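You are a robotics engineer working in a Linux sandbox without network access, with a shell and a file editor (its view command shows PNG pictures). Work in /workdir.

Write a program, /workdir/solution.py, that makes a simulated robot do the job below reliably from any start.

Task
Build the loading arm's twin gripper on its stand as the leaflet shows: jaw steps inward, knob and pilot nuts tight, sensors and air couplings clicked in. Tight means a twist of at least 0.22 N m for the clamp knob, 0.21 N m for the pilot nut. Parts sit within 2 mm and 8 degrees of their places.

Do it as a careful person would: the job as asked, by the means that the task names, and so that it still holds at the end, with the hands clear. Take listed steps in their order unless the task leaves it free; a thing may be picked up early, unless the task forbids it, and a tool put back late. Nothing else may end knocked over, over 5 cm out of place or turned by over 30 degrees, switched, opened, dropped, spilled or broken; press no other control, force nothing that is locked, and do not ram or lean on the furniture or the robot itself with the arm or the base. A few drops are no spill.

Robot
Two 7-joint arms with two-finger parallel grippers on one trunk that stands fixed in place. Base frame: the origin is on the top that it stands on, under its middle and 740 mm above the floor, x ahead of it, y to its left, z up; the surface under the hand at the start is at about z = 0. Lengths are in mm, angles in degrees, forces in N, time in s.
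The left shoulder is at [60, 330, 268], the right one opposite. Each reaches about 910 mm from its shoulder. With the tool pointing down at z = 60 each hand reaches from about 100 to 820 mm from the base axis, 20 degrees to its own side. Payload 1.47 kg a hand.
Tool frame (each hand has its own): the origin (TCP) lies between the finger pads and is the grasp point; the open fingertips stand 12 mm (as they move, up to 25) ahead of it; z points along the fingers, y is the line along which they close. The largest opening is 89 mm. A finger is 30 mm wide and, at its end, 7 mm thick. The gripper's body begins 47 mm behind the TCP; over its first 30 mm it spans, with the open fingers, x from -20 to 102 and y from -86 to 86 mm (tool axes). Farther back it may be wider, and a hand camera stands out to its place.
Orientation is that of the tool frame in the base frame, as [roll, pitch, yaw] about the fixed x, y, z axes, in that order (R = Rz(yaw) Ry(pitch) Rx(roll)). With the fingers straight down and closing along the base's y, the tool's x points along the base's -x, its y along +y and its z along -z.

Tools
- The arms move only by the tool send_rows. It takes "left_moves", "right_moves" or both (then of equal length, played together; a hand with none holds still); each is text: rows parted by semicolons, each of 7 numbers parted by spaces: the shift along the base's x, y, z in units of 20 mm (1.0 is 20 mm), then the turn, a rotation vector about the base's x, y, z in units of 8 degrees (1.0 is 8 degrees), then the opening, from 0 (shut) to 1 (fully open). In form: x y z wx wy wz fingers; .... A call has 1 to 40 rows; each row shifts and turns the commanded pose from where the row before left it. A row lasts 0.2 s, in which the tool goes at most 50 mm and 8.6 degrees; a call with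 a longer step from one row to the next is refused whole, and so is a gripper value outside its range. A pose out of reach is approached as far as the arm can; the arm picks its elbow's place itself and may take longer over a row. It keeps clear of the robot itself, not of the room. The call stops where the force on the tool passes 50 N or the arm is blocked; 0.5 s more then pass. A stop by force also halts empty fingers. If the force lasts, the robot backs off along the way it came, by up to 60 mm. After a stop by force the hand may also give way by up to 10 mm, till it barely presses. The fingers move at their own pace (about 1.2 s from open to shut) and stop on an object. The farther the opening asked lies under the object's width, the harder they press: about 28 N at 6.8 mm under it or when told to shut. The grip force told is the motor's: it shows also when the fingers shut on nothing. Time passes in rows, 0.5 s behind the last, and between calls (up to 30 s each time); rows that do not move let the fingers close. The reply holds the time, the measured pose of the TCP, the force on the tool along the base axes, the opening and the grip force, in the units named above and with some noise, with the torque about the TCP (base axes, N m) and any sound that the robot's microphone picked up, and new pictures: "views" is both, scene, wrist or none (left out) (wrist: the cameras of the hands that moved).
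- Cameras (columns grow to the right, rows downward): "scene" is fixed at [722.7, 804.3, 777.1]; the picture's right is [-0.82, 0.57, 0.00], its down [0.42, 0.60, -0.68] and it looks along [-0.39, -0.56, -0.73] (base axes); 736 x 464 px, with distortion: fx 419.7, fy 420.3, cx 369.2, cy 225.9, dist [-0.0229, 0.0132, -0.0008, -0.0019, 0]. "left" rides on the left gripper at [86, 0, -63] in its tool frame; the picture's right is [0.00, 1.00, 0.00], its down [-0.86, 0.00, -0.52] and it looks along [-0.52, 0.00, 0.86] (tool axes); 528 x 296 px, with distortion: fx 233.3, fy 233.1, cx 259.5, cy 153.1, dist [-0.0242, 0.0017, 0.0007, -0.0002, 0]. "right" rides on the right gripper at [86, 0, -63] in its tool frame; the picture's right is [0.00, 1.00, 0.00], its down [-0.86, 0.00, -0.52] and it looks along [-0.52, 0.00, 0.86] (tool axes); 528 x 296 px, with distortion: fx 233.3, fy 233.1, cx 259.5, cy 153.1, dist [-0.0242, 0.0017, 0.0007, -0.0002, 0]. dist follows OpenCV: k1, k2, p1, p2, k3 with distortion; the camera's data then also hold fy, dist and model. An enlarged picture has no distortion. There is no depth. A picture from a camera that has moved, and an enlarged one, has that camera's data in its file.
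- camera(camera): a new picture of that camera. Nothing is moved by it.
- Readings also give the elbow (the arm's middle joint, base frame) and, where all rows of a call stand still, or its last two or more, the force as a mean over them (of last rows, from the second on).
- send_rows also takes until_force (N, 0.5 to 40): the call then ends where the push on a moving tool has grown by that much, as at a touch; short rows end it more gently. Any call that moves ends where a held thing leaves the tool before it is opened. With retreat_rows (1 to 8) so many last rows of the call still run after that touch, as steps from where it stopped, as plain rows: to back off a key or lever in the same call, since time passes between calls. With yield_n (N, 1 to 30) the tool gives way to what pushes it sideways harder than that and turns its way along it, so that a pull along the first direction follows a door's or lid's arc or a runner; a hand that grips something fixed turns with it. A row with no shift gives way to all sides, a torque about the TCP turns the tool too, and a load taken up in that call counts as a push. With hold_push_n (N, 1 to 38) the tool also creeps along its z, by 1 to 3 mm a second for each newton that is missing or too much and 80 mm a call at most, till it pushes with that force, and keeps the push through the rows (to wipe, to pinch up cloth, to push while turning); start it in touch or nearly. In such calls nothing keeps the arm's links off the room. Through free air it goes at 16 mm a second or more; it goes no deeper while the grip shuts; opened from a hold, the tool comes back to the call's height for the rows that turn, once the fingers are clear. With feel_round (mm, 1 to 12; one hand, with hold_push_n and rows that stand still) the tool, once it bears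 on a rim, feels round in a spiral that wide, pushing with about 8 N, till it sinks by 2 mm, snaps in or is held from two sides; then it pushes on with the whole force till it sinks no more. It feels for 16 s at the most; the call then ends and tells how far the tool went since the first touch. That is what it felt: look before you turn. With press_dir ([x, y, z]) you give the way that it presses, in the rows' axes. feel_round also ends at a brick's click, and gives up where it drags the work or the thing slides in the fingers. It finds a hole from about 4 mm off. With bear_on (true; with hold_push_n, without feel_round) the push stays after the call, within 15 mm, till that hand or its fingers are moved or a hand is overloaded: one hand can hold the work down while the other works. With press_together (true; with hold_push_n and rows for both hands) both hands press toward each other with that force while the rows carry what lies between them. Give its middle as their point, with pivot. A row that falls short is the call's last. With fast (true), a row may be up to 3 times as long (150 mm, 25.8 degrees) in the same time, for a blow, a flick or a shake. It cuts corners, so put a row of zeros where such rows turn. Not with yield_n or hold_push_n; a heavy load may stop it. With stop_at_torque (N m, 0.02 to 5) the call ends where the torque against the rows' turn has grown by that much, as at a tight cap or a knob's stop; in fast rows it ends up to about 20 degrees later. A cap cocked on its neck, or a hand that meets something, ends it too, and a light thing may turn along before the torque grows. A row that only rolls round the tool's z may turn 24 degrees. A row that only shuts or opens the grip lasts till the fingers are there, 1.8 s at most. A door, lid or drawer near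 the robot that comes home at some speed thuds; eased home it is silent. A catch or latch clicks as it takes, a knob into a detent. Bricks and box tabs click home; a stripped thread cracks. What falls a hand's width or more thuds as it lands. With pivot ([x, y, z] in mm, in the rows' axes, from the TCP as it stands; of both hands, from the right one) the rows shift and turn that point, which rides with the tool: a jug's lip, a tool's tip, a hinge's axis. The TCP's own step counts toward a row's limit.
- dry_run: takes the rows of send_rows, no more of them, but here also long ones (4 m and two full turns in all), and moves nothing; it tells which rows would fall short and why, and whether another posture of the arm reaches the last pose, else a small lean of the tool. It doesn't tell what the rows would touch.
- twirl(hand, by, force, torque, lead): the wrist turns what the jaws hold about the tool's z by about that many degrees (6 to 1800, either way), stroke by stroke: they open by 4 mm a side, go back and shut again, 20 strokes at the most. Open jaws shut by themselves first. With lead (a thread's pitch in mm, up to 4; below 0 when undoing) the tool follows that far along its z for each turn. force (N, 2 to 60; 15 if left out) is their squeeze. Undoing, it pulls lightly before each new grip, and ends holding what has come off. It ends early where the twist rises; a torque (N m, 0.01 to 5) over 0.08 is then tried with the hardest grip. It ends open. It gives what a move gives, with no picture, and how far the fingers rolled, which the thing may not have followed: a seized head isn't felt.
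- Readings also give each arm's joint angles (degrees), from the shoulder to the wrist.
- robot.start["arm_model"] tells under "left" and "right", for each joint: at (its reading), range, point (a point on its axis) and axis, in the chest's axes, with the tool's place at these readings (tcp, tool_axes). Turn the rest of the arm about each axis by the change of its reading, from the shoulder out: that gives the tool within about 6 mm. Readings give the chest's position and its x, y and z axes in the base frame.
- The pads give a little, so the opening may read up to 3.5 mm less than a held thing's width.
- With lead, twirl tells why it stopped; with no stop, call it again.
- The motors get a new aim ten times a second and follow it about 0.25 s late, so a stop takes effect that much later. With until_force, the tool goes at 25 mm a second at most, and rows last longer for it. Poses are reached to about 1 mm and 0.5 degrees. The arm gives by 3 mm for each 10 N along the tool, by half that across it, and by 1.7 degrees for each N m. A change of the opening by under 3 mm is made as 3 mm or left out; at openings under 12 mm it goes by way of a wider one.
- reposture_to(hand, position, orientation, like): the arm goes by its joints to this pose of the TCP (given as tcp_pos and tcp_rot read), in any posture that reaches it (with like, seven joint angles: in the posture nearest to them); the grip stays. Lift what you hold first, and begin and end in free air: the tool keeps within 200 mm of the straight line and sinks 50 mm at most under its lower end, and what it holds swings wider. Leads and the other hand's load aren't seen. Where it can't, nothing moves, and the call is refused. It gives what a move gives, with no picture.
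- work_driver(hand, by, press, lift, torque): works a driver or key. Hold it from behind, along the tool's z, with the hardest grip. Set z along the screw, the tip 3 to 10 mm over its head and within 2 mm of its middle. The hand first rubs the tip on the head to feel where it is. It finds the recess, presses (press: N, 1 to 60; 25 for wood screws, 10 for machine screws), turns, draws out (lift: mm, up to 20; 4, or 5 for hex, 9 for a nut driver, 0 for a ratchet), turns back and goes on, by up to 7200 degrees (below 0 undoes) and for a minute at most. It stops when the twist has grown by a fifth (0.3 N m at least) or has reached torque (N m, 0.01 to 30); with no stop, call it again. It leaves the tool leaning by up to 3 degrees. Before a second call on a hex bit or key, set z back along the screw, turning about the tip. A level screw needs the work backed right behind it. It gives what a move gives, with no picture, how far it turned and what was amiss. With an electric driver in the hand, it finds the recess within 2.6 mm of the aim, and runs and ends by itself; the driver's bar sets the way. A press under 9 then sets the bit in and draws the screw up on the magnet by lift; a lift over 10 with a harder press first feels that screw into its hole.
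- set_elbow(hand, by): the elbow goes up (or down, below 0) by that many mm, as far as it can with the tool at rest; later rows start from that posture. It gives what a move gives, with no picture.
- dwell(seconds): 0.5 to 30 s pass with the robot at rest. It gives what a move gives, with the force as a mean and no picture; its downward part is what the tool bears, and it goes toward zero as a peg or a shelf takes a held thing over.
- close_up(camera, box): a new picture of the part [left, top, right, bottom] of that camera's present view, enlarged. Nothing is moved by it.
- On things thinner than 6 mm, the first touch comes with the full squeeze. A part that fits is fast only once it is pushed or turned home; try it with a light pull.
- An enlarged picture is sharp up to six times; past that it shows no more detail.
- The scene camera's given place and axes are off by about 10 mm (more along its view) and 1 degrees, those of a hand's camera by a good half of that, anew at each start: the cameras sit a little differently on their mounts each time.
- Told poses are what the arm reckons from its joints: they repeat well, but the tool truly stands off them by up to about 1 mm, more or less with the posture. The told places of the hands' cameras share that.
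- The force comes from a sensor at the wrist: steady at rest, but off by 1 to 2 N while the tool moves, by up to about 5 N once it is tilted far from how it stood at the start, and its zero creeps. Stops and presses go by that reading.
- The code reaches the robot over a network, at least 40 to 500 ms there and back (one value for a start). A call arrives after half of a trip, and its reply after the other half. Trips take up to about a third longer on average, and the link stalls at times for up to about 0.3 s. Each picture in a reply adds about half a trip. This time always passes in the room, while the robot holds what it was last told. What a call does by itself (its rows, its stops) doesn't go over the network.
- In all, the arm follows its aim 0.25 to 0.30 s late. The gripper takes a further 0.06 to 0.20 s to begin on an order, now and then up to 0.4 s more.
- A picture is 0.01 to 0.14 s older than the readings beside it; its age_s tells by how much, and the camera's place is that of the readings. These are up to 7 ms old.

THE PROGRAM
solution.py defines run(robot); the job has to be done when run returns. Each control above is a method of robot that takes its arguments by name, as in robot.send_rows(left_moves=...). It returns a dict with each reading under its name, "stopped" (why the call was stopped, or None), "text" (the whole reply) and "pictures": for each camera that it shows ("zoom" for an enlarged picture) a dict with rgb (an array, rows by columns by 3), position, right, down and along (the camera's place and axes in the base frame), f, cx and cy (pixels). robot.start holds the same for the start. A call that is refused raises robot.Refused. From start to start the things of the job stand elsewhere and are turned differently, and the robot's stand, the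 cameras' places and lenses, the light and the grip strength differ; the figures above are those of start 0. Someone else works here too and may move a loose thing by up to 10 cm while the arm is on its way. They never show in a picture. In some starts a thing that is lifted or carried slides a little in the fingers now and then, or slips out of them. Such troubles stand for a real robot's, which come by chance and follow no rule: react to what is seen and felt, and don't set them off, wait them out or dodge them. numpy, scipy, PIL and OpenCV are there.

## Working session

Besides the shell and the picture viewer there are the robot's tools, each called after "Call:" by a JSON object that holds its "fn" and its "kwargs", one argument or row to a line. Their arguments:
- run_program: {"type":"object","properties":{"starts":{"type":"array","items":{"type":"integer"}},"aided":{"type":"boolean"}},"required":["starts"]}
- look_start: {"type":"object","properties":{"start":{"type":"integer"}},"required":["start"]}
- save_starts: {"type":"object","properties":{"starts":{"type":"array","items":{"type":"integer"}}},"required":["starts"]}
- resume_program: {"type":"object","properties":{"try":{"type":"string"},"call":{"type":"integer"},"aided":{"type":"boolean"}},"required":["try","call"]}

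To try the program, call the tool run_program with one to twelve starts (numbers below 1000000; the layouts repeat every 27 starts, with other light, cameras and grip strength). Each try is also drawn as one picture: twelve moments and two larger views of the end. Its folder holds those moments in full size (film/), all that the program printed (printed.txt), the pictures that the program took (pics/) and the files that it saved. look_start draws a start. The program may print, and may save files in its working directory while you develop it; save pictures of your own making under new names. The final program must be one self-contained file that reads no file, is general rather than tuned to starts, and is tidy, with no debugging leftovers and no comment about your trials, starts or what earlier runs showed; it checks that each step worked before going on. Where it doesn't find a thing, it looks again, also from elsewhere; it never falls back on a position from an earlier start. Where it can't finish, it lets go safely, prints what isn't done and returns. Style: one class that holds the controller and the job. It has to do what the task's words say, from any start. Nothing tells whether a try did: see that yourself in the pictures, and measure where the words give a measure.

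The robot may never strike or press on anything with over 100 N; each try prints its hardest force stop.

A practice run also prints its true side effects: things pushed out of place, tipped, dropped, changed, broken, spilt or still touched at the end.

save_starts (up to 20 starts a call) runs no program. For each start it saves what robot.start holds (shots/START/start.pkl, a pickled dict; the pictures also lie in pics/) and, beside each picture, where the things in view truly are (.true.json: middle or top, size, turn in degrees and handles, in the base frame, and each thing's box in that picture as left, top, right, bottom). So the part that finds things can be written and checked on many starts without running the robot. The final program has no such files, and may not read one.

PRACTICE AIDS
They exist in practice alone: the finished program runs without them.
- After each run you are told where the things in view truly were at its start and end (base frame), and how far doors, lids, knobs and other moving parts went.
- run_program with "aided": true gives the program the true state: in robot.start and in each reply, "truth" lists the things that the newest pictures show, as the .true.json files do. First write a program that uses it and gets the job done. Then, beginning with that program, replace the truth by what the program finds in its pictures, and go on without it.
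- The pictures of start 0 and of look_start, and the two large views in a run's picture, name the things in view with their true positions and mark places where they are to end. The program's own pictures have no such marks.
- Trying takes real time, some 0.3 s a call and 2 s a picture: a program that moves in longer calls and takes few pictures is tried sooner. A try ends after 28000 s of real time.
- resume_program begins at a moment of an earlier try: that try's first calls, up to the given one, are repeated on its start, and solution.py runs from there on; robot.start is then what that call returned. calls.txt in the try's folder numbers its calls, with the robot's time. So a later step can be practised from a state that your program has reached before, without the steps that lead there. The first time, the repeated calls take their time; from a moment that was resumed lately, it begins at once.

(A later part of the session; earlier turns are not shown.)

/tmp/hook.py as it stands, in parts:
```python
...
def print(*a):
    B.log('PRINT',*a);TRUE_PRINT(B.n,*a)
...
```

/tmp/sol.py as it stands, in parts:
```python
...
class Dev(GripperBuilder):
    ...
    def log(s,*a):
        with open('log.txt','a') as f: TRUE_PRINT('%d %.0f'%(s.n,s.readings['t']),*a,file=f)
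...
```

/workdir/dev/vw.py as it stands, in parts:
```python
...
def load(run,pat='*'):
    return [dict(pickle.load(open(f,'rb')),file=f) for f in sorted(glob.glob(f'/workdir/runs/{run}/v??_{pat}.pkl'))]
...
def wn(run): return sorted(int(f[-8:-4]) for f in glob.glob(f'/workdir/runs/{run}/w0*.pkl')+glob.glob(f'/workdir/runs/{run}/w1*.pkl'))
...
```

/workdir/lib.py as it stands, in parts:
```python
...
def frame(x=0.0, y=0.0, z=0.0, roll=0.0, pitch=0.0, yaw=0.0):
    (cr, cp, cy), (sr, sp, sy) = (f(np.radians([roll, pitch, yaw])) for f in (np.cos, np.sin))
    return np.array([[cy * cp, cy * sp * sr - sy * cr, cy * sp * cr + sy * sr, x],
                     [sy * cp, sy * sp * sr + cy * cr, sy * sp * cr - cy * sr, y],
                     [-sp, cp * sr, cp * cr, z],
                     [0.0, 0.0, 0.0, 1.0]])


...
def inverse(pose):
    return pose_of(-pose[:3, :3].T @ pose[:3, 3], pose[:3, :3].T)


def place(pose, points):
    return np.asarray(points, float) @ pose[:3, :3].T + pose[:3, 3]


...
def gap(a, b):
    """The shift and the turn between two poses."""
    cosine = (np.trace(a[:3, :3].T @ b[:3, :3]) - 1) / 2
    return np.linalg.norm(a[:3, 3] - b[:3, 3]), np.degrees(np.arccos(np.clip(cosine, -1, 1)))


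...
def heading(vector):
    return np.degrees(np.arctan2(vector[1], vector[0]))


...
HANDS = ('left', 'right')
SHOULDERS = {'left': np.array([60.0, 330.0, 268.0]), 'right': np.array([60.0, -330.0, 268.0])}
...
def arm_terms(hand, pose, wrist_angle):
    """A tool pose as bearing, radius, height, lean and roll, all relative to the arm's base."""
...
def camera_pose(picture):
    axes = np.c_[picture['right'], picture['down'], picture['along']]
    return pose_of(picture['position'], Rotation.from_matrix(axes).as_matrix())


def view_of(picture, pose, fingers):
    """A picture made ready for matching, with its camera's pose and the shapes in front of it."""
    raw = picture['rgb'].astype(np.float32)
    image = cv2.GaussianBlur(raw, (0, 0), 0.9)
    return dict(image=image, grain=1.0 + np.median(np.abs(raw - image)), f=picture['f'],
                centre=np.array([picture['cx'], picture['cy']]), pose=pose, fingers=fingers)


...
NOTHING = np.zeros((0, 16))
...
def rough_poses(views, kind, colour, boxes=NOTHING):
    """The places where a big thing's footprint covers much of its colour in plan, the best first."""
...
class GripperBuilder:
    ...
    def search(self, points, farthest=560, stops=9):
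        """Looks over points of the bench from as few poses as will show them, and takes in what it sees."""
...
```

```bash
cd /workdir; sed -n 400,800p src/m_controller.py
```

```text
                plan = cheapest(kind, takes, stances(hand, kind, goal, boxes, STANDOFF))
                onward = dict(cost=0)
                if plan and seatings and lies_as_usual(kind, goal):
                    onward = cheapest(kind, stances(self.main, kind, goal, main_boxes, STANDOFF), seatings)
                if plan and onward:
                    plans.append(dict(plan, hand=hand, thing=thing, goal=goal, cost=plan['cost'] + onward['cost']))
                if len(plans) > 8:
                    break
            if plans:
                return min(plans, key=lambda plan: plan['cost'])
        return None

    def plan_for(self, kind, seat):
        """The best plan to take a part to its seat or, failing that, to a better place; or None."""
        seatings, things = self.seatings(kind, seat), self.known(kind)
        takes = [self.takes(self.main, thing) for thing in things]
        plans = [dict(plan, hand=self.main, thing=thing, goal=None) for thing, take in zip(things, takes)
                 for plan in [cheapest(kind, take, seatings)] if plan]
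        for hand in (self.hand, other(self.hand)):
            for thing in things:
                if min([np.inf] + [plan['cost'] - 45 * (plan['goal'] is not None) for plan in plans]) > 90:
                    plan = self.plan_move(hand, thing, self.takes(hand, thing), seatings)
                    plans += [dict(plan, cost=plan['cost'] + 20)] if plan else []
        return min(plans, key=lambda plan: plan['cost'], default=None)

    def plan_room(self, kind):
        """A plan to move a neighbour away from a part that cannot be taken; or None."""
        for thing in self.known(kind):
            for near in self.things:
                if near is not thing and near['kind'] in COUNTS and gap(near['pose'], thing['pose'])[0] < 75:
                    for hand in (self.hand, other(self.hand)):
                        plan = self.plan_move(hand, near, self.takes(hand, near))
                        if plan:
                            return plan
        return None

    def choose(self, kind, seat):
        """A plan for getting a part; while there is none, the hands take turns at searching the bench."""
        while True:
            while self.lost and self.missing():
                self.search_round(self.lost.pop())
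            self.lost.clear()
            plan = self.plan_for(kind, seat) or self.plan_room(kind)
            if plan:
                return plan
            if not self.searches:
                raise Setback(f'no {kind} is found that can be taken')
            hand, farthest = self.searches.pop(0)
            self.use(hand)
            self.search(self.bench_points(40), farthest)

    # ------------------------------------------------------------ handling

    def approach(self, plan):
        """Brings a hand over a part and suits the plan to how it is seen to lie; returns the plan, or None."""
        self.use(plan['hand'])
        for _ in range(3):
            take = plan['take']
            there = any(self.travel([take['over']], opening, [take['tool']])
                        for opening in (FULL_OPENING, take['opening']))
            thing = there and self.inspect(plan['thing'])
            takes = thing and self.takes(self.hand, thing)[1](plan['grip'])
            if not takes:
                break
            plan = dict(plan, thing=thing, take=takes[0])
            if np.less(gap(takes[0]['over'], self.tool()), (15, 25)).all():
                return plan
        self.shunned.append((self.hand, plan['take']['tool']))
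        return None

    def fetch(self, kind, seat):
        """Gets a part into the main hand, held so that it can go to its seat; returns the stances there."""
        for _ in range(10):
            plan = self.approach(self.choose(kind, seat))
            if plan:
                self.grasp(plan)
                if plan['goal'] is None:
                    return plan['puts']
                self.put_down(plan['puts'])
        raise Setback(f'no {kind} can be got')

    def grasp(self, plan):
        """Comes down round a part, shuts the fingers on it and lifts it."""
        thing, tool = plan['thing'], plan['take']['tool']
        kind, grip = thing['kind'], grips(thing['kind'])[plan['grip']]
        self.shunned.append((self.hand, tool))
        over = blend(plan['take']['over'], tool, 0.13)
        self.follow(line(self.aim[self.hand], over) + [over] * 4, plan['take']['opening'])
        self.go(tool, 5, until_force=7)
        if gap(self.tool(), tool)[0] > 2.5:
            raise Setback(f'the fingers do not get round the {kind}')
        self.set_fingers(0)
        narrowest = grip['width'] if plan['goal'] is None else min(hold[2] for hold in HOLDS[kind])
        if not narrowest - 4 < self.width() < grip['width'] + 2.5:
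            raise Setback(f'the {kind} is not between the pads as planned')
        self.shunned.pop()
        self.forget([thing])
        missed = place(inverse(self.tool()), tool[:3, 3]) * [1, 0, 1]
        self.held = dict(kind=kind, grip=plan['grip'], width=self.width(), origin=thing['pose'],
                         pose=frame(*missed) @ inverse(grip['pose']))
        self.lift_clear((plan['take']['over'] - tool)[:2, 3] / STANDOFF)

    def lift_clear(self, slant):
        """Lifts the held part off its place, drawing it away from whatever stands close to it."""
        start, boxes = self.aim[self.hand], self.obstacles(self.hand)
        balls = self.load_balls(CORNERS[self.held['kind']])

        def way(shift):
            return [frame(*shift * min(height / 2 - 1, 1) + slant * height, height) @ start
                    for height in (2, 3, 4, 10, 18, 28, 42, 56, 68)]

        def merit(shift):
            rooms = [clearance(self.hand, pose, balls, boxes) for pose in way(shift)[1:]]
            return np.minimum(rooms, 3).sum() - np.hypot(*shift) / 8

        shifts = [np.array(polar(length, angle)) for length in (4, 9, 16) for angle in range(0, 360, 45)]
        self.follow(way(max([np.zeros(2)] + shifts, key=merit)))

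    def let_go(self, opening, height):
        self.held = None
        self.set_fingers(opening)
        self.rise(height)

    def put_down(self, puts):
        """Sets the held part on the bench, by the first of some stances that can be got to."""
        for put in puts[:4]:
            if self.travel([raised(put['over'], 6)], onward=[put['tool']]):
                self.go(raised(put['tool'], 14), 5, until_force=9)
                self.go(raised(put['tool'], -2), 1.2, until_force=4)
                thing = thing_at(self.held['kind'], self.tool() @ self.held['pose'])
                self.things.append(dict(thing, range=np.inf))
                self.let_go(put['opening'], STANDOFF)
                return
        raise Setback(f'the {self.held["kind"]} cannot be set down')

    def see_held(self, view):
        """Measures how the held part sits; returns by how much it has sunk and turned between the pads."""
        kind, pivot = self.held['kind'], frame(z=fingertip(self.width()) - 6)

        def fitted(start, spread):
            def shifted(change):
                return pivot @ nudged(frame(), start + change) @ inverse(pivot) @ self.held['pose']

            sight = view, MODELS[kind], view['fingers'], lambda change: (view['tool'] @ shifted(change), view['pose'])
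            change, shares = fit_edges([sight], spread + [2 if kind == 'body' else 0.05], [2.5, 2, 1.5, 1, 1, 0.7])
            return dict(pose=shifted(change), share=shares[0], slide=np.abs(start + change)[[2, 4]],
                        edges=level_edges(view, MODELS[kind], view['tool'] @ shifted(change), view['fingers']))

        kept = dict(fitted(np.zeros(6), [0.4, 0.2, 0.3, 0.05, 0.3]), slide=np.zeros(2))
        moved = max((fitted(np.array([0, 0, sunk, 0, turned, 0]), [0.15 + abs(turned) / 40, 0.2, 2, 0.05, 3])
                     for sunk in (0, 3.5, 7) for turned in (0, -4, 4, -8, 8, -16, 16, -24, 24, -32, 32)),
                    key=lambda fit: fit['edges'])
        best = moved if moved['edges'] > 1.6 * kept['edges'] + 3 else kept
        self.held['pose'] = best['pose']
        return best['slide'] if best['share'] > 0.27 else np.full(2, np.inf)

    def see_stand(self, view, blockers=NOTHING):
        """The stand's pose as one view shows it, free of the arm's error there."""
        stand, share = fit_pose([view], self.assembly(), self.stand, [1.5, 1.5, 0.7, 0, 0, 0.15],
                                [2.5, 2, 1.5, 1, 1, 0.7], blockers)
        return stand if share > 0.2 and gap(stand, self.stand)[0] < 3 else self.stand

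    def line_up(self, seat, puts):
        """Brings the held part over its seat; returns the stance in which it will be seated."""
        kind = self.held['kind']
        for put in puts[:4]:
            if self.travel([put['over']], onward=[put['tool']]):
                break
        else:
            raise Setback(f'the {kind} cannot be brought over its seat')
        part = self.tool() @ self.held['pose']
        spin = min(spins(kind), key=lambda spin: gap(self.stand @ seat @ spin, part)[1])
        view = self.look((part[:3, 3] + self.stand[:3] @ seat[:, 3]) / 2, 1.0 if kind == 'bar' else 1.4)
        sunk, turned = self.see_held(view)
        stand = self.see_stand(view, bounds(MODELS[kind], view['tool'] @ self.held['pose']))
        tool = stand @ seat @ spin @ inverse(self.held['pose'])
        if sunk or turned:
            room = clearance(self.hand, tool, hand_balls(round(self.width()) + 4), self.obstacles(self.hand))
            if room < 0 or sunk > 3 or turned > (8 if kind == 'bar' else 1.5 if kind in SCREWS + ('jaw',) else 4):
                raise Setback(f'the {kind} has slid in the fingers')
        return dict(put, tool=tool)

    def short_of(self, tool):
        return self.tool()[2, 3] - tool[2, 3]

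    def press(self, force, rows=3, **options):
        self.follow([self.aim[self.hand]] * rows, hold_push_n=force, press_dir=[0, 0, -1], **options)

    def lower(self, tool, force):
        """Lowers the held part over a tool pose till it bears; tells whether it got down to that pose."""
        self.go(raised(tool, -8), 2.5, until_force=force)
        return abs(self.short_of(tool)) < 2.5

    def slide_home(self, kind, tool):
        """Lowers the held part along its guide, feeling for the way or turning a little where it catches."""
        for twist in (0, 0, *{'bar': (0.4, -0.4, 0.9, -0.9), 'body': (2, -2, 4.5, -4.5)}.get(kind, (0,))):
            aim = nudged(tool, np.r_[np.zeros(5), twist])
            self.go(raised(aim, min(self.short_of(tool) + 3, ENTRY[kind] + 6)), 8)
            if self.lower(aim, 12):
                return
            if not twist:
                self.press(12, feel_round=3)
                if self.lower(pose_of(np.r_[self.tool()[:2, 3], tool[2, 3]], tool[:3, :3]), 14):
                    return
        raise Setback(f'the {kind} does not go home')

    def slot_home(self, kind, tool):
        """Lowers the held jaw into its slot, shifting it across where it lands on the rim and along on the pin."""
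        axes, shift = (tool @ self.held['pose'])[:3, :2], np.zeros(2)
        trials = [itertools.cycle(step * np.array([1, -1, 0, 2, -2])) for step in (1.0, 0.75)]
        for _ in range(12):
            aim = frame(*axes @ shift) @ tool
            self.follow([raised(aim, min(self.short_of(tool) + 3, ENTRY[kind] + 5))] * 3)
            if self.lower(aim, 10):
                return
            if self.short_of(tool) < 0:
                break
            on_rim = int(self.short_of(tool) > 8.7)
            shift[on_rim] = next(trials[on_rim])
        raise Setback(f'the {kind} does not go home')

    def screw_home(self, kind, tool):
        """Sets the held part on its thread, turns it back a little, then on till it is tight."""
        self.go(raised(tool, ENTRY[kind] - 5), 1.5, until_force=5)
        if self.short_of(tool) > ENTRY[kind] + 2.5:
            raise Setback(f'the {kind} does not meet its thread')
        terms = arm_terms(self.hand, self.aim[self.hand], self.joints()[6])
        self.follow(sweep(self.hand, terms, np.r_[terms[:5], max(terms[5], 75)]))
        held, self.held, turned = self.held, None, 0.0
        for _ in range(6):
            reply = self.twirl(1800, torque=TWIST, lead=LEAD)
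            turned += reply.get('fingers rolled', 0)
            if 'torque asked' in (reply['stopped'] or ''):
                if turned > FEWEST_TURNS * 360:
                    return
                break
            height = max(ENTRY[kind] - 2 - LEAD * turned / 360, 0)
            self.go(pose_of(raised(tool, height)[:3, 3], self.aim[self.hand][:3, :3]), until_force=6)
        for _ in range(4):
            self.twirl(-1800, lead=-LEAD)
            if self.width() < held['width'] + 3:
                self.held, self.opening[self.hand] = held, 0
                break
        raise Setback(f'the {kind} does not run down its thread and get tight')

    def twirl(self, by, **options):
        reply = self.call('twirl', hand=self.hand, by=by, force=20, **options)
        self.reset_aim()
        self.opening[self.hand] = self.width()
        return reply

    def push_straight(self, force):
        """Pushes down ever harder, making up for the arm's give to the side; tells whether something snapped in."""
        hand, start, rest, drift, snapped = self.hand, self.tool(), self.force(), np.zeros(3), False
        for _ in range(10):
            moves = rows(frame(), [frame(*-drift[:2], -3.5)] * 4, self.opening[hand])
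            reply = self.call('send_rows', views='none', **{f'{hand}_moves': moves})
            load, snapped = self.force() - rest, 'snap' in reply['text']
            if snapped or reply['stopped'] or load[2] > force:
                break
            drift = drift / 2 + self.tool()[:3, 3] - start[:3, 3] - ARM_GIVE * load
        self.reset_aim()
        return snapped

    def click_home(self, kind, tool):
        """Pushes the held plug into its socket till it snaps in; without a snap, a light pull tries it."""
        self.go(raised(tool, -2), 1.5, until_force=8)
        for _ in range(2):
            if self.short_of(tool) > 7.3:
                self.press(12, feel_round=3)
        if self.short_of(tool) > 7.3:
            raise Setback(f'the {kind} does not find its socket')
        held, self.held = self.held, None
        for _ in range(2):
            if self.push_straight(33):
                return
            self.set_fingers(held['width'] + 6)
            self.go(raised(tool, 5))
            self.set_fingers(0)
        if self.go(raised(self.aim[self.hand], 9), 1, until_force=6):
            self.held = held
            raise Setback(f'the {kind} does not click in')

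    def seen_height(self, kind, seat):
        """How far over its seat a part is seen to be; None if it is not seen there."""
        view = self.look(place(self.stand @ seat, MIDDLES[kind]), 1.0 if kind == 'bar' else 1.8)
        stand = self.see_stand(view, bounds(MODELS[kind], self.stand @ seat))
        blockers, fits = np.vstack([bounds(self.assembly(), stand), view['fingers']]), []
        for height in (0, 3.5, 6.5, 9.5, 13):
            pose, share = fit_pose([view], MODELS[kind], stand @ raised(seat, height), [0.3, 0.3, 0.7, 0.5, 0.5, 1.5],
                                   [2, 1.5, 1, 1, 0.7], blockers)
            fits.append((share * level_edges(view, MODELS[kind], pose, blockers) * (1 if height else 1.35), share, height))
        _, share, height = max(fits)
        return height if share > 0.4 else None

    def confirm(self, seat, held, put):
        """Makes sure by sight, or else by feel, that a part has stayed on its seat; takes it back if it stands proud."""
        kind = held['kind']
        height = self.seen_height(kind, seat)
        if height == 0:
            return
        self.go(raised(put['tool'], height or 0), 4, until_force=7)
        self.set_fingers(0)
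        if abs(self.width() - held['width']) > 3:
            self.lost.append(put['tool'][:3, 3])
            raise Setback(f'the {kind} is not on its seat')
        self.held = held
        if height or not self.lower(put['tool'], 7):
            raise Setback(f'the {kind} stands proud of its seat')
        self.let_go(put['opening'], ENTRY[kind] + HOVER + 10)

    def recover(self):
        """Backs out after a setback, and lays down what the hand still holds."""
        if not self.held:
            self.set_fingers(min(max(self.opening[self.hand], self.width() + 8), FULL_OPENING))
        self.rise(max(10, 165 - self.tool()[2, 3]))
        if self.held:
            kind, boxes = self.held['kind'], self.obstacles(self.hand)
            goals = [self.held['origin']] + [pose_of(spot + self.held['origin'][2, 3] * UP, self.held['origin'][:3, :3])
                                             for spot in self.free_spots(self.hand, kind)]
            self.put_down([put for goal in goals
                           for put in stances(self.hand, kind, goal, boxes, STANDOFF)[1](self.held['grip'])[:2]])

    # ------------------------------------------------------------ the job

    def prepare(self):
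        """Finds the stand, the leaflet and the parts."""
        self.find_stand()
        for self.hand in (self.main, self.side):
            self.unwind()
        self.use(self.main)
        self.find_leaflet()
        self.search(self.bench_points(40))

    def fit(self, kind, seat):
        """One step of the leaflet."""
        put = self.line_up(seat, self.fetch(kind, seat))
        held = self.held
        self.shunned.append((self.hand, put['tool']))
        self.go(raised(put['tool'], ENTRY[kind] + 6), 8)
        home = (self.screw_home if kind in SCREWS else self.click_home if kind in PLUGS
                else self.slot_home if kind == 'jaw' else self.slide_home)
        home(kind, put['tool'])
        self.let_go(max(put['opening'], self.width()), ENTRY[kind] + HOVER + 10)
        if kind not in SCREWS + PLUGS:
            self.confirm(seat, held, put)
        self.built.append((kind, seat))
        self.shunned.pop()
        if kind == 'bar':
            self.lost.append(held['origin'][:3, 3])

    def insist(self, step, *arguments):
        """Does a step, backing out and beginning it anew after a setback; tells whether it is done."""
        for attempt in range(6):
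            try:
                if attempt:
                    self.recover()
                step(*arguments)
                return True
            except Setback as setback:
                print(f'Setback: {setback}.')
        return False

    def leave(self):
        if self.held or len(self.built) < len(STEPS):
            self.recover()
        self.park()

    def run(self):
        try:
            if self.insist(self.prepare):
                for kind, seat in STEPS[len(self.built):]:
                    self.searches = [(hand, reach) for reach in (560, 440, 360) for hand in (self.main, self.side)]
                    if not self.insist(self.fit, kind, seat):
                        break
        finally:
            if self.bench is not None:
                self.insist(self.leave)
            undone = [kind for kind, _ in STEPS[len(self.built):]]
            print(f'Not fitted: {", ".join(undone)}.' if undone else 'The twin gripper is built.')


def run(robot):
    GripperBuilder(robot).run()
```

```bash
cd /workdir; cat dev/hook.py mk.sh build.py py dev/lg.sh dev/ed.py dev/vw.py dev/rs.py dev/plan_sim.py dev/ps2.py dev/fake.py dev/t10.py; ls runs; nproc; free -m
```

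```text
import pickle, time, os, traceback
RESUME=None
STOP=99
SUB=None
TRUE_PRINT=print
class Dev(GripperBuilder):
    n=0;k=0
    def log(s,*a):
        with open('log.txt','a') as f: TRUE_PRINT('%d %.0f'%(s.n,s.readings['t']),*a,file=f)
    def call(s,control,**a):
        r=GripperBuilder.call(s,control,**a);s.n+=1;h=s.hand
        if control=='close_up': s.pic=r['pictures']['zoom'];return r
        if control=='camera': return r
        if control=='dry_run':
            if 'short' in r['text']: s.log(' . dry',r['text'][:170])
            return r
        extra=[l for l in r['text'].split('\n') if not l.startswith(('left_','right_','t:','chest')) and 'joints allow' not in l]
        extra=[l.replace('the force on the tool changed by as much as was asked; the commanded pose now lies on the row\'s line, as far along as the tool got','force').replace('hand out of reach, approached as far as the arm can','OOR') for l in extra]
        o={k:v for k,v in a.items() if k not in('views','left_moves','right_moves','hand','press_dir','position','orientation','like')}
        mv=a.get(h+'_moves','')
        s.log(' .',control[:5],mv.count(';')+1,o or '',np.round(r[h+'_tcp_pos'],1),'F',r[h+'_contact_force'],'w',r[h+'_width'],'J3 %d J7 %d'%tuple(r[h+'_joint angles'][i] for i in(2,6)),[e for e in extra if not e.startswith('stops so far')] or '')
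        return r
    def look(s,*a,**k):
        v=GripperBuilder.look(s,*a,**k);v['n']=s.n;s.last=v
        p=s.pic;pickle.dump(dict(pic=dict(rgb=None,png=cv2.imencode('.png',p['rgb'])[1],f=p['f'],cx=p['cx'],cy=p['cy']),tool=v['tool'],opening=v['opening'],hand=s.hand,mount=s.mounts.get(s.hand,CAMERA_MOUNT),stand=s.stand,leaflet=s.leaflet,built=len(s.built),held=s.held,things=[dict(t) for t in s.things]),open('w%04d.pkl'%s.n,'wb'))
        return v
    def rel(s,t): return '%s%s y%d t%d e%.2f c%.2f'%(t['kind'],place(inverse(s.stand),t['pose'][:3,3]).round().astype(int),heading((inverse(s.stand)@t['pose'])[:,0]),tilt(t['pose']),t.get('edges',0),t.get('colour',0))
    def calibrate(s):
        GripperBuilder.calibrate(s);s.log('CAL',s.hand,(inverse(CAMERA_MOUNT)@s.mounts[s.hand])[:3,3].round(1),s.stand[:3,3].round(1),heading(s.stand[:,0]).round(2))
    def search(s,p,*a):
        GripperBuilder.search(s,p,*a);s.log('SEARCH',s.hand,len(p),{k:len(s.known(k)) for k in MODELS if s.known(k)})
        if len(p)>300: s.log('   ','; '.join(s.rel(t) for t in s.things))
    def inspect(s,t):
        r=GripperBuilder.inspect(s,t);s.log('INSPECT',s.rel(t),'->',s.rel(r) if r else None);return r
    def grasp(s,p):
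        s.log('GRASP',p['hand'],p['thing']['kind'],'move' if p['goal'] is not None else 'direct','cost %d lean %d open %d'%(p['cost'],180-tilt(p['take']['tool']),p['take']['opening']),p['take']['tool'][:3,3].round(1))
        GripperBuilder.grasp(s,p)
    def travel(s,g,*a,**k):
        r=GripperBuilder.travel(s,g,*a,**k)
        if not r: s.log('NOWAY',g[0][:3,3].round())
        return r
    def see_held(s,v):
        p=s.held['pose'];r=GripperBuilder.see_held(s,v);q=s.held['pose'];pv=frame(z=fingertip(s.width())-6);d=inverse(pv)@q@inverse(p)@pv
        sh=fit_pose([v],MODELS[s.held['kind']],v['tool']@q,[0]*6,[.7])[1]
        s.log('HELD','SLID %s'%r if r.any() else '',d[:3,3].round(1),turn_vector(d[:3,:3]).round(1),'%.2f'%sh);return r
    def find_leaflet(s):
        GripperBuilder.find_leaflet(s);r=inverse(s.bench)@s.leaflet;s.log('LEAFLET',r[:2,3].round(),round(heading(r[:,0]),1))
    def see_stand(s,*a):
        r=GripperBuilder.see_stand(s,*a);s.log('STAND',(r[:3,3]-s.stand[:3,3]).round(2),round(gap(r,s.stand)[1],2));return r
    def line_up(s,*a):
        r=GripperBuilder.line_up(s,*a);s.log('SEAT',r['tool'][:3,3].round(1),'lean %d'%(180-tilt(r['tool'])));return r
    def seen_height(s,*a):
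        r=GripperBuilder.seen_height(s,*a);s.log('CHECK',a[0],r);return r
    def fit(s,kind,seat):
        s.log('STEP',len(s.built),kind,'real %d cpu %d'%(time.time()-T0,time.process_time()))
        pickle.dump({k:v for k,v in s.__dict__.items() if k not in('robot','readings','pic','last')},open('state%d.pk'%s.n,'wb'))
        if len(s.built)>=STOP: s.bench=None;raise KeyError
        GripperBuilder.fit(s,kind,seat)
    def prepare(s):
        if RESUME: s.__dict__.update(pickle.load(open(RESUME,'rb')));s.aim={h:s.aim[h] if gap(s.aim[h],s.tool(h))[0]<3 else s.tool(h) for h in HANDS}
        else: GripperBuilder.prepare(s)
        if SUB: STEPS[:]=[STEPS[i] for i in SUB[s.main]]
def print(*a):
    B.log('PRINT',*a);TRUE_PRINT(B.n,*a)
def run(robot):
    global B,T0
    T0=time.time();np.set_printoptions(precision=2,suppress=True,linewidth=250,legacy='1.25')
    if 'pictures' not in robot.start: robot.start['pictures']={}
    B=Dev(robot)
    try: B.run()
    except KeyError:
        if len(B.built)<STOP: TRUE_PRINT(traceback.format_exc()[-900:])
    except Exception: TRUE_PRINT(traceback.format_exc()[-900:])
    import resource;TRUE_PRINT('built',len(B.built),'t',B.readings['t'],'real',round(time.time()-T0),'MB',resource.getrusage(resource.RUSAGE_SELF).ru_maxrss//1024)
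#!/bin/bash
# mk.sh [STOP] [RESUME]
cd /workdir; sed -e "s#^STOP=99#STOP=${1:-99}#" -e "s#^RESUME=None#RESUME=${2:+'$2' or }None#" dev/hook.py > /tmp/hook.py; ./py build.py /tmp/hook.py; cp solution.py /tmp/sol.py; ./py build.py; cp /tmp/sol.py solution.py
import sys,glob
src=''.join(open(f).read() for f in sorted(glob.glob('/workdir/src/*.py')))
for f in sys.argv[1:]: src+='\n\n'+open(f).read()
open('/workdir/solution.py','w').write(src)
open('/workdir/lib.py','w').write(src)
compile(src,'solution.py','exec')
#!/bin/bash
cd /workdir; PYTHONPATH=$PYTHONPATH:/workdir/dev OMP_NUM_THREADS=1 OPENBLAS_NUM_THREADS=1 exec python3 "$@"
#!/bin/bash
# lg.sh RUN from to [all]
awk -v a=$2 -v b=$3 '$1>=a && $1<=b' /workdir/runs/$1/log.txt | { if [ -z "$4" ]; then grep -v '^[0-9]* [0-9]*  \. ' ; else cat; fi; } | sed 's/send_ //; s/, / /g; s/  */ /g' | cut -c1-${W:-200}
def sub(path,pairs):
    path='/workdir/'+path;s=open(path).read()
    for a,b in pairs:
        assert s.count(a)==1,(s.count(a),a)
        s=s.replace(a,b)
    open(path,'w').write(s)
def between(path,a,b,new):
    path='/workdir/'+path;s=open(path).read();i=s.index(a);j=s.index(b,i) if b else len(s)
    open(path,'w').write(s[:i]+new+s[j:])
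P='src/m_controller.py'
import pickle,glob,cv2,numpy as np
from lib import *
np.set_printoptions(precision=2,suppress=True,linewidth=200)
def load(run,pat='*'):
    return [dict(pickle.load(open(f,'rb')),file=f) for f in sorted(glob.glob(f'/workdir/runs/{run}/v??_{pat}.pkl'))]
def mk(d,lens=None):
    v=view_of(d['pic'],d['tool']@(d.get('mount',CAMERA_MOUNT) if lens is None else CAMERA_MOUNT@lens),bounds(finger_solids(d['opening'])+knuckle_solids(d['opening']),d['tool']));v.update(tool=d['tool'],opening=d['opening']);v['rgb']=d['pic']['rgb'];return v
def bgr(v,sc=1,g=.7):
    im=(255*(v['rgb'][:,:,::-1]/255.)**g).astype(np.uint8)
    return cv2.resize(im,None,fx=sc,fy=sc,interpolation=cv2.INTER_CUBIC) if sc!=1 else im.copy()
def draw(im,v,solids,pose,sc=1,col=(0,255,0),cam=None,block=None):
    cam=v['pose'] if cam is None else cam
    P,_=seen_edges(v,solids,pose,cam,np.zeros((0,16)) if block is None else block)
    for x,y in (pixels(v,place(inverse(cam)@pose,P))+.5)*sc-.5: cv2.circle(im,(int(x*16),int(y*16)),10,col,-1,cv2.LINE_AA,4)
    return im
import json
KIND={'carrier bar':'bar','gripper body':'body','wedge piston':'piston','jaw cover':'cover','stepped jaw':'jaw','clamp knob':'knob','pilot nut':'nut','jaw sensor':'sensor','air coupling':'coupling'}
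def truth(n):
    return [(KIND[t['name']],t) for t in json.load(open(f'/workdir/shots/{n%27}/pics/000_scene.true.json'))['things']]
def wl(run,n):
    d=pickle.load(open(f'/workdir/runs/{run}/w{n:04d}.pkl','rb'));d['pic']['rgb']=cv2.imdecode(d['pic']['png'],1)
    v=mk(d);v['d']=d;return v
def wn(run): return sorted(int(f[-8:-4]) for f in glob.glob(f'/workdir/runs/{run}/w0*.pkl')+glob.glob(f'/workdir/runs/{run}/w1*.pkl'))
def state(run,n): return pickle.load(open(f'/workdir/runs/{run}/state{n}.pk','rb'))
def show(v,things,sc=1,label=True):
    im=bgr(v,sc)
    for t in things:
        p=pixels(v,place(inverse(v['pose']),t['pose'][:3,3]))
        if -50<p[0]<v['image'].shape[1]+50 and -50<p[1]<v['image'].shape[0]+50 and place(inverse(v['pose']),t['pose'][:3,3])[2]>20:
            draw(im,v,MODELS[t['kind']],t['pose'],sc)
            if label: cv2.putText(im,'%s %.2f %.2f'%(t['kind'],t.get('edges',0),t.get('colour',0)),(int(p[0]*sc)-20,int(p[1]*sc)+20),0,.4,(255,0,255),1)
    return im
# a kinematic builder in the state of a real run
from plan_sim import *
import vw
def restored(run,n=None):
    fs=sorted(glob.glob(f'/workdir/runs/{run}/state*.pk'),key=lambda f:int(f.split('state')[-1][:-3]))
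    f=fs[-1] if n is None else fs[n] if n<=0 else [f for f in fs if int(f.split('state')[-1][:-3])<=n][-1]
    st=pickle.load(open(f,'rb'));r=F(int(run.split('start')[1])%27);b=B(r);r.b=b;b.log=[]
    b.__dict__.update({k:v for k,v in st.items() if k in('stand','bench','leaflet','main','side','hand','things','built','aim','mounts','opening')})
    for h in HANDS: r.T[h]=b.aim[h];b.readings.update(r.put(h))
    b.searches=[];return b
# kinematic run of the whole job with truth in place of vision
from vw import *
from fake import Fake
import lib,sys,time
class F(Fake):
    def send_rows(s,**k):
        r=Fake.send_rows(s,**k);h=s.b.hand
        if s.r[h+'_width']<1: s.r[h+'_width']=s.w
        s.r['stopped']=None;s.r['text']='snap';return dict(s.r)
    def set_elbow(s,hand,by): return s.put(hand)
    def dry_run(s,**k): return dict(text='',stopped=None)
    def twirl(s,hand,**k): s.T[hand]=raised(s.T[hand],-ENTRY[s.kind]+5);s.r[hand+'_width']=s.w+14;return dict(s.put(hand),**{'stopped':'torque asked','fingers rolled':2300})
class B(GripperBuilder):
    def calibrate(s): s.mounts[s.hand]=CAMERA_MOUNT
    def look(s,*a,**k): return dict(tool=s.tool())
    def search(s,p,*a):
        if len(p)>300 and s.built: raise SystemError
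    def find_leaflet(s):
        s.leaflet=s.true_leaflet
    def inspect(s,t): return t
    def see_held(s,v): return 0,0
    def lower(s,t,f): s.go(t);return True
    def see_stand(s,*a): return s.stand
    def seen_height(s,*a): return 0
    def grasp(s,p):
        k=p['thing']['kind'];s.robot.w=grips(k)[p['grip']]['width'];s.robot.kind=k
        lean=180-tilt(p['take']['tool'])
        s.log.append('%s%s%s:%d%s'%(k[:2],'' if p['hand']==s.main else '/S','' if p['goal'] is None else '*',p['cost'],'L%d'%lean if lean>1 else ''))
        GripperBuilder.grasp(s,p)
    def travel(s,g,*a,**k):
        r=GripperBuilder.travel(s,g,*a,**k)
        if not r: s.log.append('!')
        return r
def world(n):
    r=F(n);b=B(r);r.b=b;b.log=[];b.find_stand();T=truth(n);t=T[0][1]
    yaw=min((-135,-45),key=lambda y:abs(y-heading(b.bench[:,0])))
    S=frame(*t['centre'][:2],yaw=yaw)@frame(0,-140)
    if gap(S,b.bench)[0]>30: S=frame(*b.bench[:2,3],yaw=yaw)
    if n in(0,1,4,8): S=pickle.load(open(f'runs/007_start{n}/cal2.pk','rb'))[1]
    Bp=frame(*t['centre'],yaw=t['yaw'],roll={4:-17,8:-20}.get(n,0))@frame(z=-43)
    L={6:(-20,250,-2),7:(-55,214,-5.5),9:(0,232,0),10:(60,242,0),11:(-88,200,-2),12:(-21,204,1),16:(-68,222,0)}.get(n,(0,245,0))
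    b.leaflet=b.true_leaflet=S@frame(L[0],L[1],yaw=L[2])
    b.stand=b.bench=S;b.find_stand=lambda:None
    b.things=[thing_at('bar',Bp),thing_at('rack',S@frame(300,95.5)),thing_at('rest',S@frame(0,140))]
    for k,t in T[1:]: b.things.append(thing_at(k,rested(k,frame(0,0,0,*RESTING[k][0],t['yaw'])[:3,:3],[*t['centre'][:2],0])))
    rng=np.random.default_rng(n)
    for k,c in COUNTS.items():
        while len(b.known(k))<c:
            p=place(S,[rng.uniform(-450,550),rng.uniform(-270,350),0])
            if p[0]>50 and min(np.linalg.norm(p[:2]-s[:2]) for s in SHOULDERS.values())<760 and distances(np.vstack([b.fixtures()]+[t['boxes'] for t in b.things]),p[None]+[0,0,5]).min()>30:
                b.things.append(thing_at(k,rested(k,frame(0,0,0,*RESTING[k][0],rng.uniform(0,360))[:3,:3],p)))
    return b
if __name__=='__main__':
  for n in map(int,sys.argv[1:]):
    b=world(n);t0=time.time()
    try: b.run()
    except (Setback,SystemError) as e: print('FAIL',e,STEPS[len(b.built)%20][0],[place(inverse(b.stand),t['pose'][:3,3]).round() for t in b.known(STEPS[len(b.built)%20][0])])
    print(n,b.main,'%.0fs cpu %.0fs sim'%(time.time()-t0,b.readings['t']),' '.join(b.log),flush=True)
# kinematic run of the whole job on surveyed worlds
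from plan_sim import *
import os
def world2(n):
    run=[r for r in (f'014_start{n}',f'012_start{n}') if glob.glob(f'runs/{r}/state*.pk')][0]
    st=pickle.load(open(sorted(glob.glob(f'runs/{run}/state*.pk'),key=lambda f:int(f.split('state')[-1][:-3]))[0],'rb'))
    r=F(n);b=B(r);r.b=b;b.log=[]
    for k in('stand','bench','leaflet','main','side'): setattr(b,k,st[k])
    b.true_leaflet=b.leaflet;b.find_stand=lambda:None;b.things=list(st['things'])
    if not b.known('rest'): b.things.append(thing_at('rest',b.stand@frame(0,140)))
    for k in COUNTS:
        for t in b.known(k):
            if not lies_as_usual(k,t['pose']):
                s=b.surplus(k)>0;b.forget([t])
                if not s: b.things.append(thing_at(k,rested(k,frame(0,0,0,*RESTING[k][0])[:3,:3],place(t['pose'],MIDDLES[k])*[1,1,0])))
        if b.surplus(k)<0: b.things.append(thing_at(k,rested(k,frame(0,0,0,*RESTING[k][0])[:3,:3],b.free_spots(b.main,k)[0])))
    return b
def go(b,n):
    t0=time.time()
    try: b.run()
    except (Setback,SystemError) as e: print('FAIL',e,STEPS[len(b.built)%20][0],[(place(inverse(b.stand),t['pose'][:3,3]).round(),t['pose'][:2,3].round()) for t in b.known(STEPS[len(b.built)%20][0])])
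    print(n,b.main,'%.0fs cpu %.0fs sim'%(time.time()-t0,b.readings['t']),' '.join(b.log),flush=True)
    if len(b.built)<20: pickle.dump({k:v for k,v in b.__dict__.items() if k not in('robot','find_stand','start_pictures')},open(f'/tmp/fail{n}.pk','wb'))
def failed(n):
    r=F(int(str(n).split('_')[0]));b=B(r);r.b=b;b.__dict__.update(pickle.load(open(f'/tmp/fail{n}.pk','rb')));r.T={h:b.tool(h) for h in HANDS};r.r.update({k:v for k,v in b.readings.items() if k!='pictures'});return b
if __name__=='__main__':
    for n in map(int,sys.argv[1:]): go(world2(n),n)
# kinematic stand-in robot for checking code paths offline
import pickle,numpy as np,lib
from lib import *
class Fake:
    class Refused(Exception):pass
    def __init__(s,n):
        s.start=pickle.load(open(f'/workdir/shots/{n}/start.pkl','rb'));s.r={k:v for k,v in s.start.items() if k!='pictures'}
        s.T={h:frame(*s.r[h+'_tcp_pos'],*s.r[h+'_tcp_rot']) for h in HANDS}
    def put(s,h):
        T=s.T[h];s.r[h+'_tcp_pos']=T[:3,3].round(1).tolist();s.r[h+'_tcp_rot']=Rotation.from_matrix(T[:3,:3]).as_euler('xyz',degrees=True).tolist()
        p=posture(h,T)
        if p: s.r[h+'_joint angles']=p[0].round().tolist();s.r[h+'_elbow']=p[1].tolist()
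        return dict(s.r)
    def reposture_to(s,hand,position,orientation,like): s.T[hand]=frame(*position,*orientation);s.r['t']+=3;return s.put(hand)
    def send_rows(s,left_moves=None,right_moves=None,**k):
        h='left' if left_moves else 'right';R=(left_moves or right_moves).split(';');assert len(R)<=40
        for r in R:
            v=np.array(r.split(),float);assert np.linalg.norm(v[:3])<=2.5 and np.linalg.norm(v[3:6])*8<=8.6,v
            s.T[h]=nudged(s.T[h],v[:6]*[20,20,20,8,8,8]);s.r[h+'_width']=v[6]*89
        s.r['t']+=1+.2*len(R);return s.put(h)
    def close_up(s,camera,box): return dict(pictures=dict(zoom=s.start['pictures'][camera]))
from ps2 import *
import collections
def why(b,hand,t,rise=STANDOFF):
    kind=t['kind'];boxes=b.obstacles(hand,t);out=[];cnt=collections.Counter()
    for g,grip in enumerate(grips(kind)):
        for sp in spins(kind):
            tool=t['pose']@sp@grip['pose'];lean=180-tilt(tool);w=grip['width']
            if lean>66 or abs(tool[2,1])>.139: continue
            cl=hand_balls(w)
            if (place(tool,cl[:,:3])[:,2]-1.25*cl[:,3]).min()<.9: cnt['bench']+=1;continue
            p=posture(hand,tool)
            if p is None: cnt['posture']+=1;continue
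            balls=np.vstack([cl,hand_balls(w+5)]);R=[]
            for h in(0,rise):
                T=raised(tool,h);al=np.vstack([boxes,KEEP_OUT[hand]]);D=distances(al,place(T,balls[:,:3]))-balls[:,3];i,j=np.unravel_index(D.argmin(),D.shape)
                R.append((round(clearance(hand,T,balls,boxes),1),h,round(D.min(),1),al[i,12:15].round(),balls[j].round()))
            out.append((min(R,key=lambda r:r[0]),w,round(lean),p[0].round()))
    print(hand,dict(cnt),len(out))
    for o in sorted(out,key=lambda o:-o[0][0])[:5]: print('   ',o)
if __name__=='__main__':
  for n in sys.argv[1:]:
    b=failed(n);kind,seat=STEPS[len(b.built)];b.hand=b.main
    for t in b.known(kind):
        print(n,kind,place(inverse(b.stand),t['pose'][:3,3]).round(),t['pose'][:3,3].round())
        for hand in HANDS: why(b,hand,t)
002_start1
003_start0
004_start0
005_start0
006_start0
007_start0
007_start1
007_start4
007_start8
008_start0
008_start1
009_start1
009_start4
009_start7
009_start8
010_start8
011_start8
012_start0
012_start1
012_start10
012_start2
012_start4
012_start5
012_start7
012_start8
013_start0
013_start7
014_start11
014_start12
014_start13
014_start14
014_start15
014_start16
014_start17
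014_start18
014_start19
014_start3
014_start6
014_start9
015_start1
015_start2
015_start27
015_start30
015_start31
015_start32
015_start34
015_start36
015_start37
015_start38
015_start46
015_start8
016_start31
2
               total        used        free      shared  buff/cache   available
Mem:            3984         356        3610          13         254        3628
Swap:              0           0           0
```

View /workdir/start0/pics/000_scene.png

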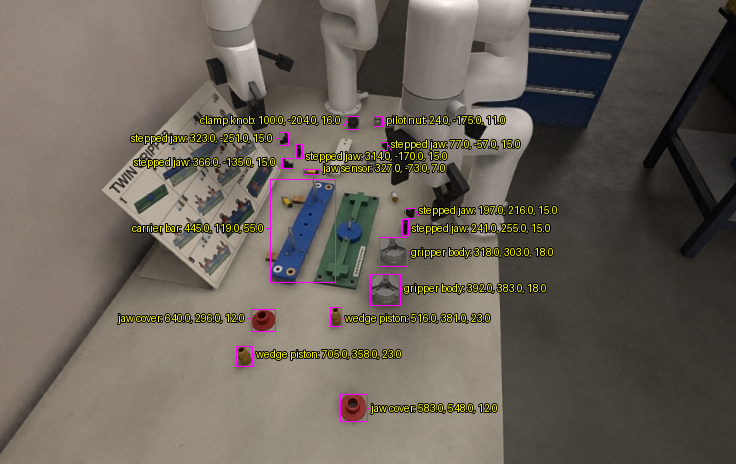

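```bash
cd /workdir; cat > dev/t18.py <<'E'
from vw import *
import re,sys
for run in sys.argv[1:]:
    L=open(f'runs/{run}/log.txt').read().split('\n')
    fs=sorted(glob.glob(f'runs/{run}/state*.pk'),key=lambda f:int(f.split('state')[-1][:-3]))
    if not fs: continue
    S=pickle.load(open(fs[0],'rb'))['bench']
    for i,l in enumerate(L):
        if 'slipped' in l or 'has slid' in l:
            j=i
            while ' . send' not in L[j]: j-=1
            p=np.array(re.search(r'\[([-\d. ]+)\] F',L[j]).group(1).split(),float);n=int(l.split()[0])
            kind=l.split('the ')[1].split()[0]
            ws=[w for w in wn(run) if w>n][:14];found=''
            pre=[w for w in wn(run) if w<=n][-1]
            old=[t for t in pickle.load(open(f'runs/{run}/w{pre:04d}.pkl','rb'))['things'] if t['kind']==kind]
            for w in ws:
                th=[t for t in pickle.load(open(f'runs/{run}/w{w:04d}.pkl','rb'))['things'] if t['kind']==kind and all(gap(t['pose'],o['pose'])[0]>6 for o in old)]
                if th:
                    t=th[0];found='%s up%s e%.2f after %d'%(place(inverse(S),t['pose'][:3,3]).round(),t['pose'][2,:3].round(1),t.get('edges',0),w-n);break
            print(run[4:],n,kind,'slid' if 'slid' in l else '',place(inverse(S),p).round(),'->',found)
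E
./py dev/t18.py $(cd runs; ls -d 015_* 012_* 013_*)
```

```text
start2 332 coupling  [-294. -155.   96.] -> [-254. -163.   10.] up[-1.   0.  -0.1] e0.74 after 16Traceback (most recent call last):
  File "/workdir/dev/t18.py", line 4, in <module>
    L=open(f'runs/{run}/log.txt').read().split('\n')
      ~~~~^^^^^^^^^^^^^^^^^^^^^^^
FileNotFoundError: [Errno 2] No such file or directory: 'runs/013_start0/log.txt'
```

```bash
cd /workdir; ./py dev/t18.py $(cd runs; ls -d 015_* 012_*| while read r; do [ -f $r/log.txt ] && echo $r; done); ls runs/015_start2 | head -20; du -sh runs; df -h . | tail -1
```

```text
start2 332 coupling  [-294. -155.   96.] -> [-254. -163.   10.] up[-1.   0.  -0.1] e0.74 after 16
start1 492 coupling  [ 273. -127.   82.] -> [256. -92.   9.] up[-1.   0.  -0.1] e0.76 after 17
start2 206 jaw  [-40. -97. 110.] -> [ -38. -148.   16.] up[ 0.7  0.  -0.7] e0.76 after 15
start2 279 jaw slid [-57. -17. 139.] -> [ -49. -132.   -3.] up[-0.1  0.   1. ] e0.00 after 10
start2 360 jaw  [-221. -152.  109.] -> [-160. -141.    6.] up[ 0. -1.  0.] e0.58 after 13
start2 384 jaw slid [ 56. -17. 137.] -> [ -45. -139.    0.] up[0.4 0.  0.9] e0.00 after 10
start2 879 jaw  [-267.  -88.   94.] -> 
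start27 271 jaw  [-267. -148.   87.] -> [-258. -149.    0.] up[0. 0. 1.] e0.56 after 15
start27 358 cover slid [ 85.   1. 174.] -> [-400.  -97.    1.] up[-0. -0.  1.] e0.00 after 10
start27 445 nut  [ 85.  -0. 166.] -> [-36. 233.   0.] up[0. 0. 1.] e0.49 after 17
start30 299 jaw slid [ 56. -17. 138.] -> [339. 212.   2.] up[-0.1 -0.   1. ] e0.00 after 10
start31 153 piston  [-143.  -86.  115.] -> [-147. -111.   11.] up[-1.  0.  0.] e0.73 after 13
start31 285 jaw  [ 129. -177.  104.] -> [ 104. -207.   16.] up[ 0.7  0.  -0.7] e0.64 after 18
start31 323 jaw slid [ 47. -22. 139.] -> [-72.  69. -10.] up[0.4 0.  0.9] e0.00 after 10
start31 359 jaw  [-145. -203.  110.] -> [ 104. -209.   16.] up[ 0.7  0.  -0.7] e0.52 after 17
start31 443 jaw  [-206.  -33.  165.] -> [-167.   41.    0.] up[0. 0. 1.] e0.64 after 17
start31 512 cover  [-286.  267.  107.] -> [-282.  273.    0.] up[0. 0. 1.] e0.73 after 17
start31 720 sensor  [ 178. -148.   83.] -> [ 179. -141.    9.] up[-1.   0.  -0.1] e0.72 after 24
start31 764 sensor  [-111. -229.  137.] -> 
start36 217 jaw  [129.  76. 100.] -> [-259. -150.    0.] up[-0.  0.  1.] e0.00 after 68
start36 388 cover  [-340. -124.  106.] -> [-357. -101.   -0.] up[0. 0. 1.] e0.71 after 19
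start36 471 coupling  [-25. 106. 173.] -> [ 60. 149.   9.] up[-1.   0.  -0.1] e0.56 after 16
start37 187 piston  [-391.  109.  112.] -> [-376.  110.   10.] up[-1.  0.  0.] e0.67 after 14
start37 273 jaw  [185.  43. 138.] -> [174.  58.  -0.] up[0. 0. 1.] e0.69 after 17
start37 328 jaw  [ 301. -156.   97.] -> [ 290. -113.    6.] up[ 0. -1.  0.] e0.78 after 13
start37 552 jaw  [-266.  -24.   37.] -> [-264.  -12.    6.] up[ 0. -1.  0.] e0.66 after 17
start37 705 jaw  [-265.  -26.   95.] -> [-368.   12.   16.] up[ 0.7  0.  -0.7] e0.68 after 13
start37 754 jaw slid [115. -17. 138.] -> [-255. -150.   -7.] up[ 0.5 -0.   0.8] e0.00 after 10
start46 126 knob slid [ -0.   0. 114.] -> [-258. -181.   -0.] up[-0.1  0.   1. ] e0.00 after 12
start46 295 jaw  [ 25. 117. 169.] -> [69. 77. -0.] up[0. 0. 1.] e0.57 after 13
start46 328 jaw  [-37. -62.  95.] -> [-23. -73.  -0.] up[0. 0. 1.] e0.74 after 13
start8 78 bar slid [40. -3. 97.] -> 
calls.txt
film
film.png
log.txt
pics
printed.txt
solution.py
state114.pk
state132.pk
state149.pk
state165.pk
state182.pk
state198.pk
state208.pk
state262.pk
state286.pk
state311.pk
state340.pk
state362.pk
state391.pk
2.5G	runs
/dev/vda        252G  3.9G   78G   5% /
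```

```bash
cd /workdir; cat > dev/t19.py <<'E'
from vw import *
for n in range(20):
    s=pickle.load(open(f'shots/{n}/start.pkl','rb'));p=s['pictures']['scene']
    v=view_of(p,camera_pose(p),NOTHING);r=rough_poses([v],'stand','green')[0]
    print(n,[arm_terms(h,frame(*s[h+'_tcp_pos'],*s[h+'_tcp_rot']),0)[:3].round() for h in HANDS],np.round(p['position']),r[:2,3],heading(r[:,0]).round(), [place(inverse(r),SHOULDERS[h])[:2].round() for h in HANDS])
E
./py dev/t19.py; ls runs/015_start38 runs/015_start38/pics | head -30
```

```text
0 [array([ 19., 347., 337.]), array([ 39., 558., 299.])] [723. 804. 777.] [375. 215.] -135.0 [array([ 141., -304.]), array([608., 163.])]
1 [array([-38., 512., 313.]), array([-12., 379., 324.])] [  537. -1024.   679.] [ 380. -185.] -45.0 [array([-590.,  138.]), array([-124., -329.])]
2 [array([ 19., 373., 367.]), array([ 49., 498., 355.])] [ 328. 1051.  803.] [360. 245.] -135.0 [array([ 152., -272.]), array([619., 194.])]
3 [array([-55., 445., 368.]), array([-16., 312., 351.])] [  633. -1367.   855.] [ 340. -275.] -45.0 [array([-626.,  230.]), array([-159., -237.])]
4 [array([ -6., 337., 312.]), array([ 37., 501., 314.])] [441. 941. 704.] [355. 205.] -135.0 [array([ 120., -297.]), array([587., 170.])]
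5 [array([  6., 312., 331.]), array([ 41., 531., 300.])] [ 645. 1152. 1028.] [365. 260.] -135.0 [array([ 166., -265.]), array([633., 202.])]
6 [array([  4., 376., 283.]), array([ 42., 441., 332.])] [-588.   47. 1075.] [350. 280.] -135.0 [array([ 170., -240.]), array([636., 226.])]
7 [array([-49., 501., 281.]), array([-16., 355., 311.])] [  316. -1000.   815.] [ 345. -280.] -45.0 [array([-633.,  230.]), array([-166., -237.])]
8 [array([ 19., 391., 343.]), array([ 42., 447., 300.])] [ -75.  144. 1090.] [340. 260.] -135.0 [array([ 148., -247.]), array([615., 219.])]
9 [array([-29., 334., 363.]), array([ 31., 352., 336.])] [ 571. 1191. 1020.] [355. 210.] -135.0 [array([ 124., -293.]), array([590., 173.])]
10 [array([ 12., 386., 334.]), array([ 32., 555., 303.])] [-253. -156.  762.] [375. 215.] -135.0 [array([ 141., -304.]), array([608., 163.])]
11 [array([ 18., 308., 366.]), array([ 41., 535., 276.])] [540. 943. 884.] [335. 195.] -135.0 [array([  99., -290.]), array([566., 177.])]
12 [array([ 10., 351., 281.]), array([ 48., 492., 288.])] [ 816. 1278.  876.] [390. 260.] -135.0 [array([ 184., -283.]), array([651., 184.])]
13 [array([-11., 324., 339.]), array([ 38., 411., 319.])] [ 400. 1007.  635.] [370. 185.] -135.0 [array([ 117., -322.]), array([583., 145.])]
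14 [array([-56., 456., 368.]), array([-25., 307., 361.])] [ 559. -964.  770.] [ 395. -285.] -45.0 [array([-672.,  198.]), array([-205., -269.])]
15 [array([-47., 576., 265.]), array([-25., 387., 284.])] [ 718. -980.  611.] [ 385. -255.] -45.0 [array([-643.,  184.]), array([-177., -283.])]
16 [array([-12., 326., 305.]), array([ 38., 415., 353.])] [505. 966. 750.] [400. 230.] -135.0 [array([ 170., -311.]), array([636., 156.])]
17 [array([ 33., 319., 316.]), array([ 56., 458., 368.])] [719. 913. 757.] [360. 260.] -135.0 [array([ 163., -262.]), array([629., 205.])]
18 [array([ 37., 379., 368.]), array([ 41., 531., 322.])] [ 586. 1405.  849.] [375. 260.] -135.0 [array([ 173., -272.]), array([640., 194.])]
19 [array([  9., 355., 292.]), array([ 40., 527., 288.])] [-396.   80.  906.] [315. 190.] -138.0 [array([  96., -275.]), array([537., 216.])]
runs/015_start38:
calls.txt
film
film.png
log.txt
pics
printed.txt
solution.py
w0013.pkl
w0014.pkl
w0017.pkl
w0018.pkl
w0021.pkl
w0022.pkl
w0026.pkl
w0027.pkl
w0030.pkl
w0031.pkl

runs/015_start38/pics:
000_left.json
000_left.png
000_right.json
000_right.png
000_scene.json
000_scene.png
016_zoom.json
016_zoom.png
017_zoom.json
017_zoom.png
```

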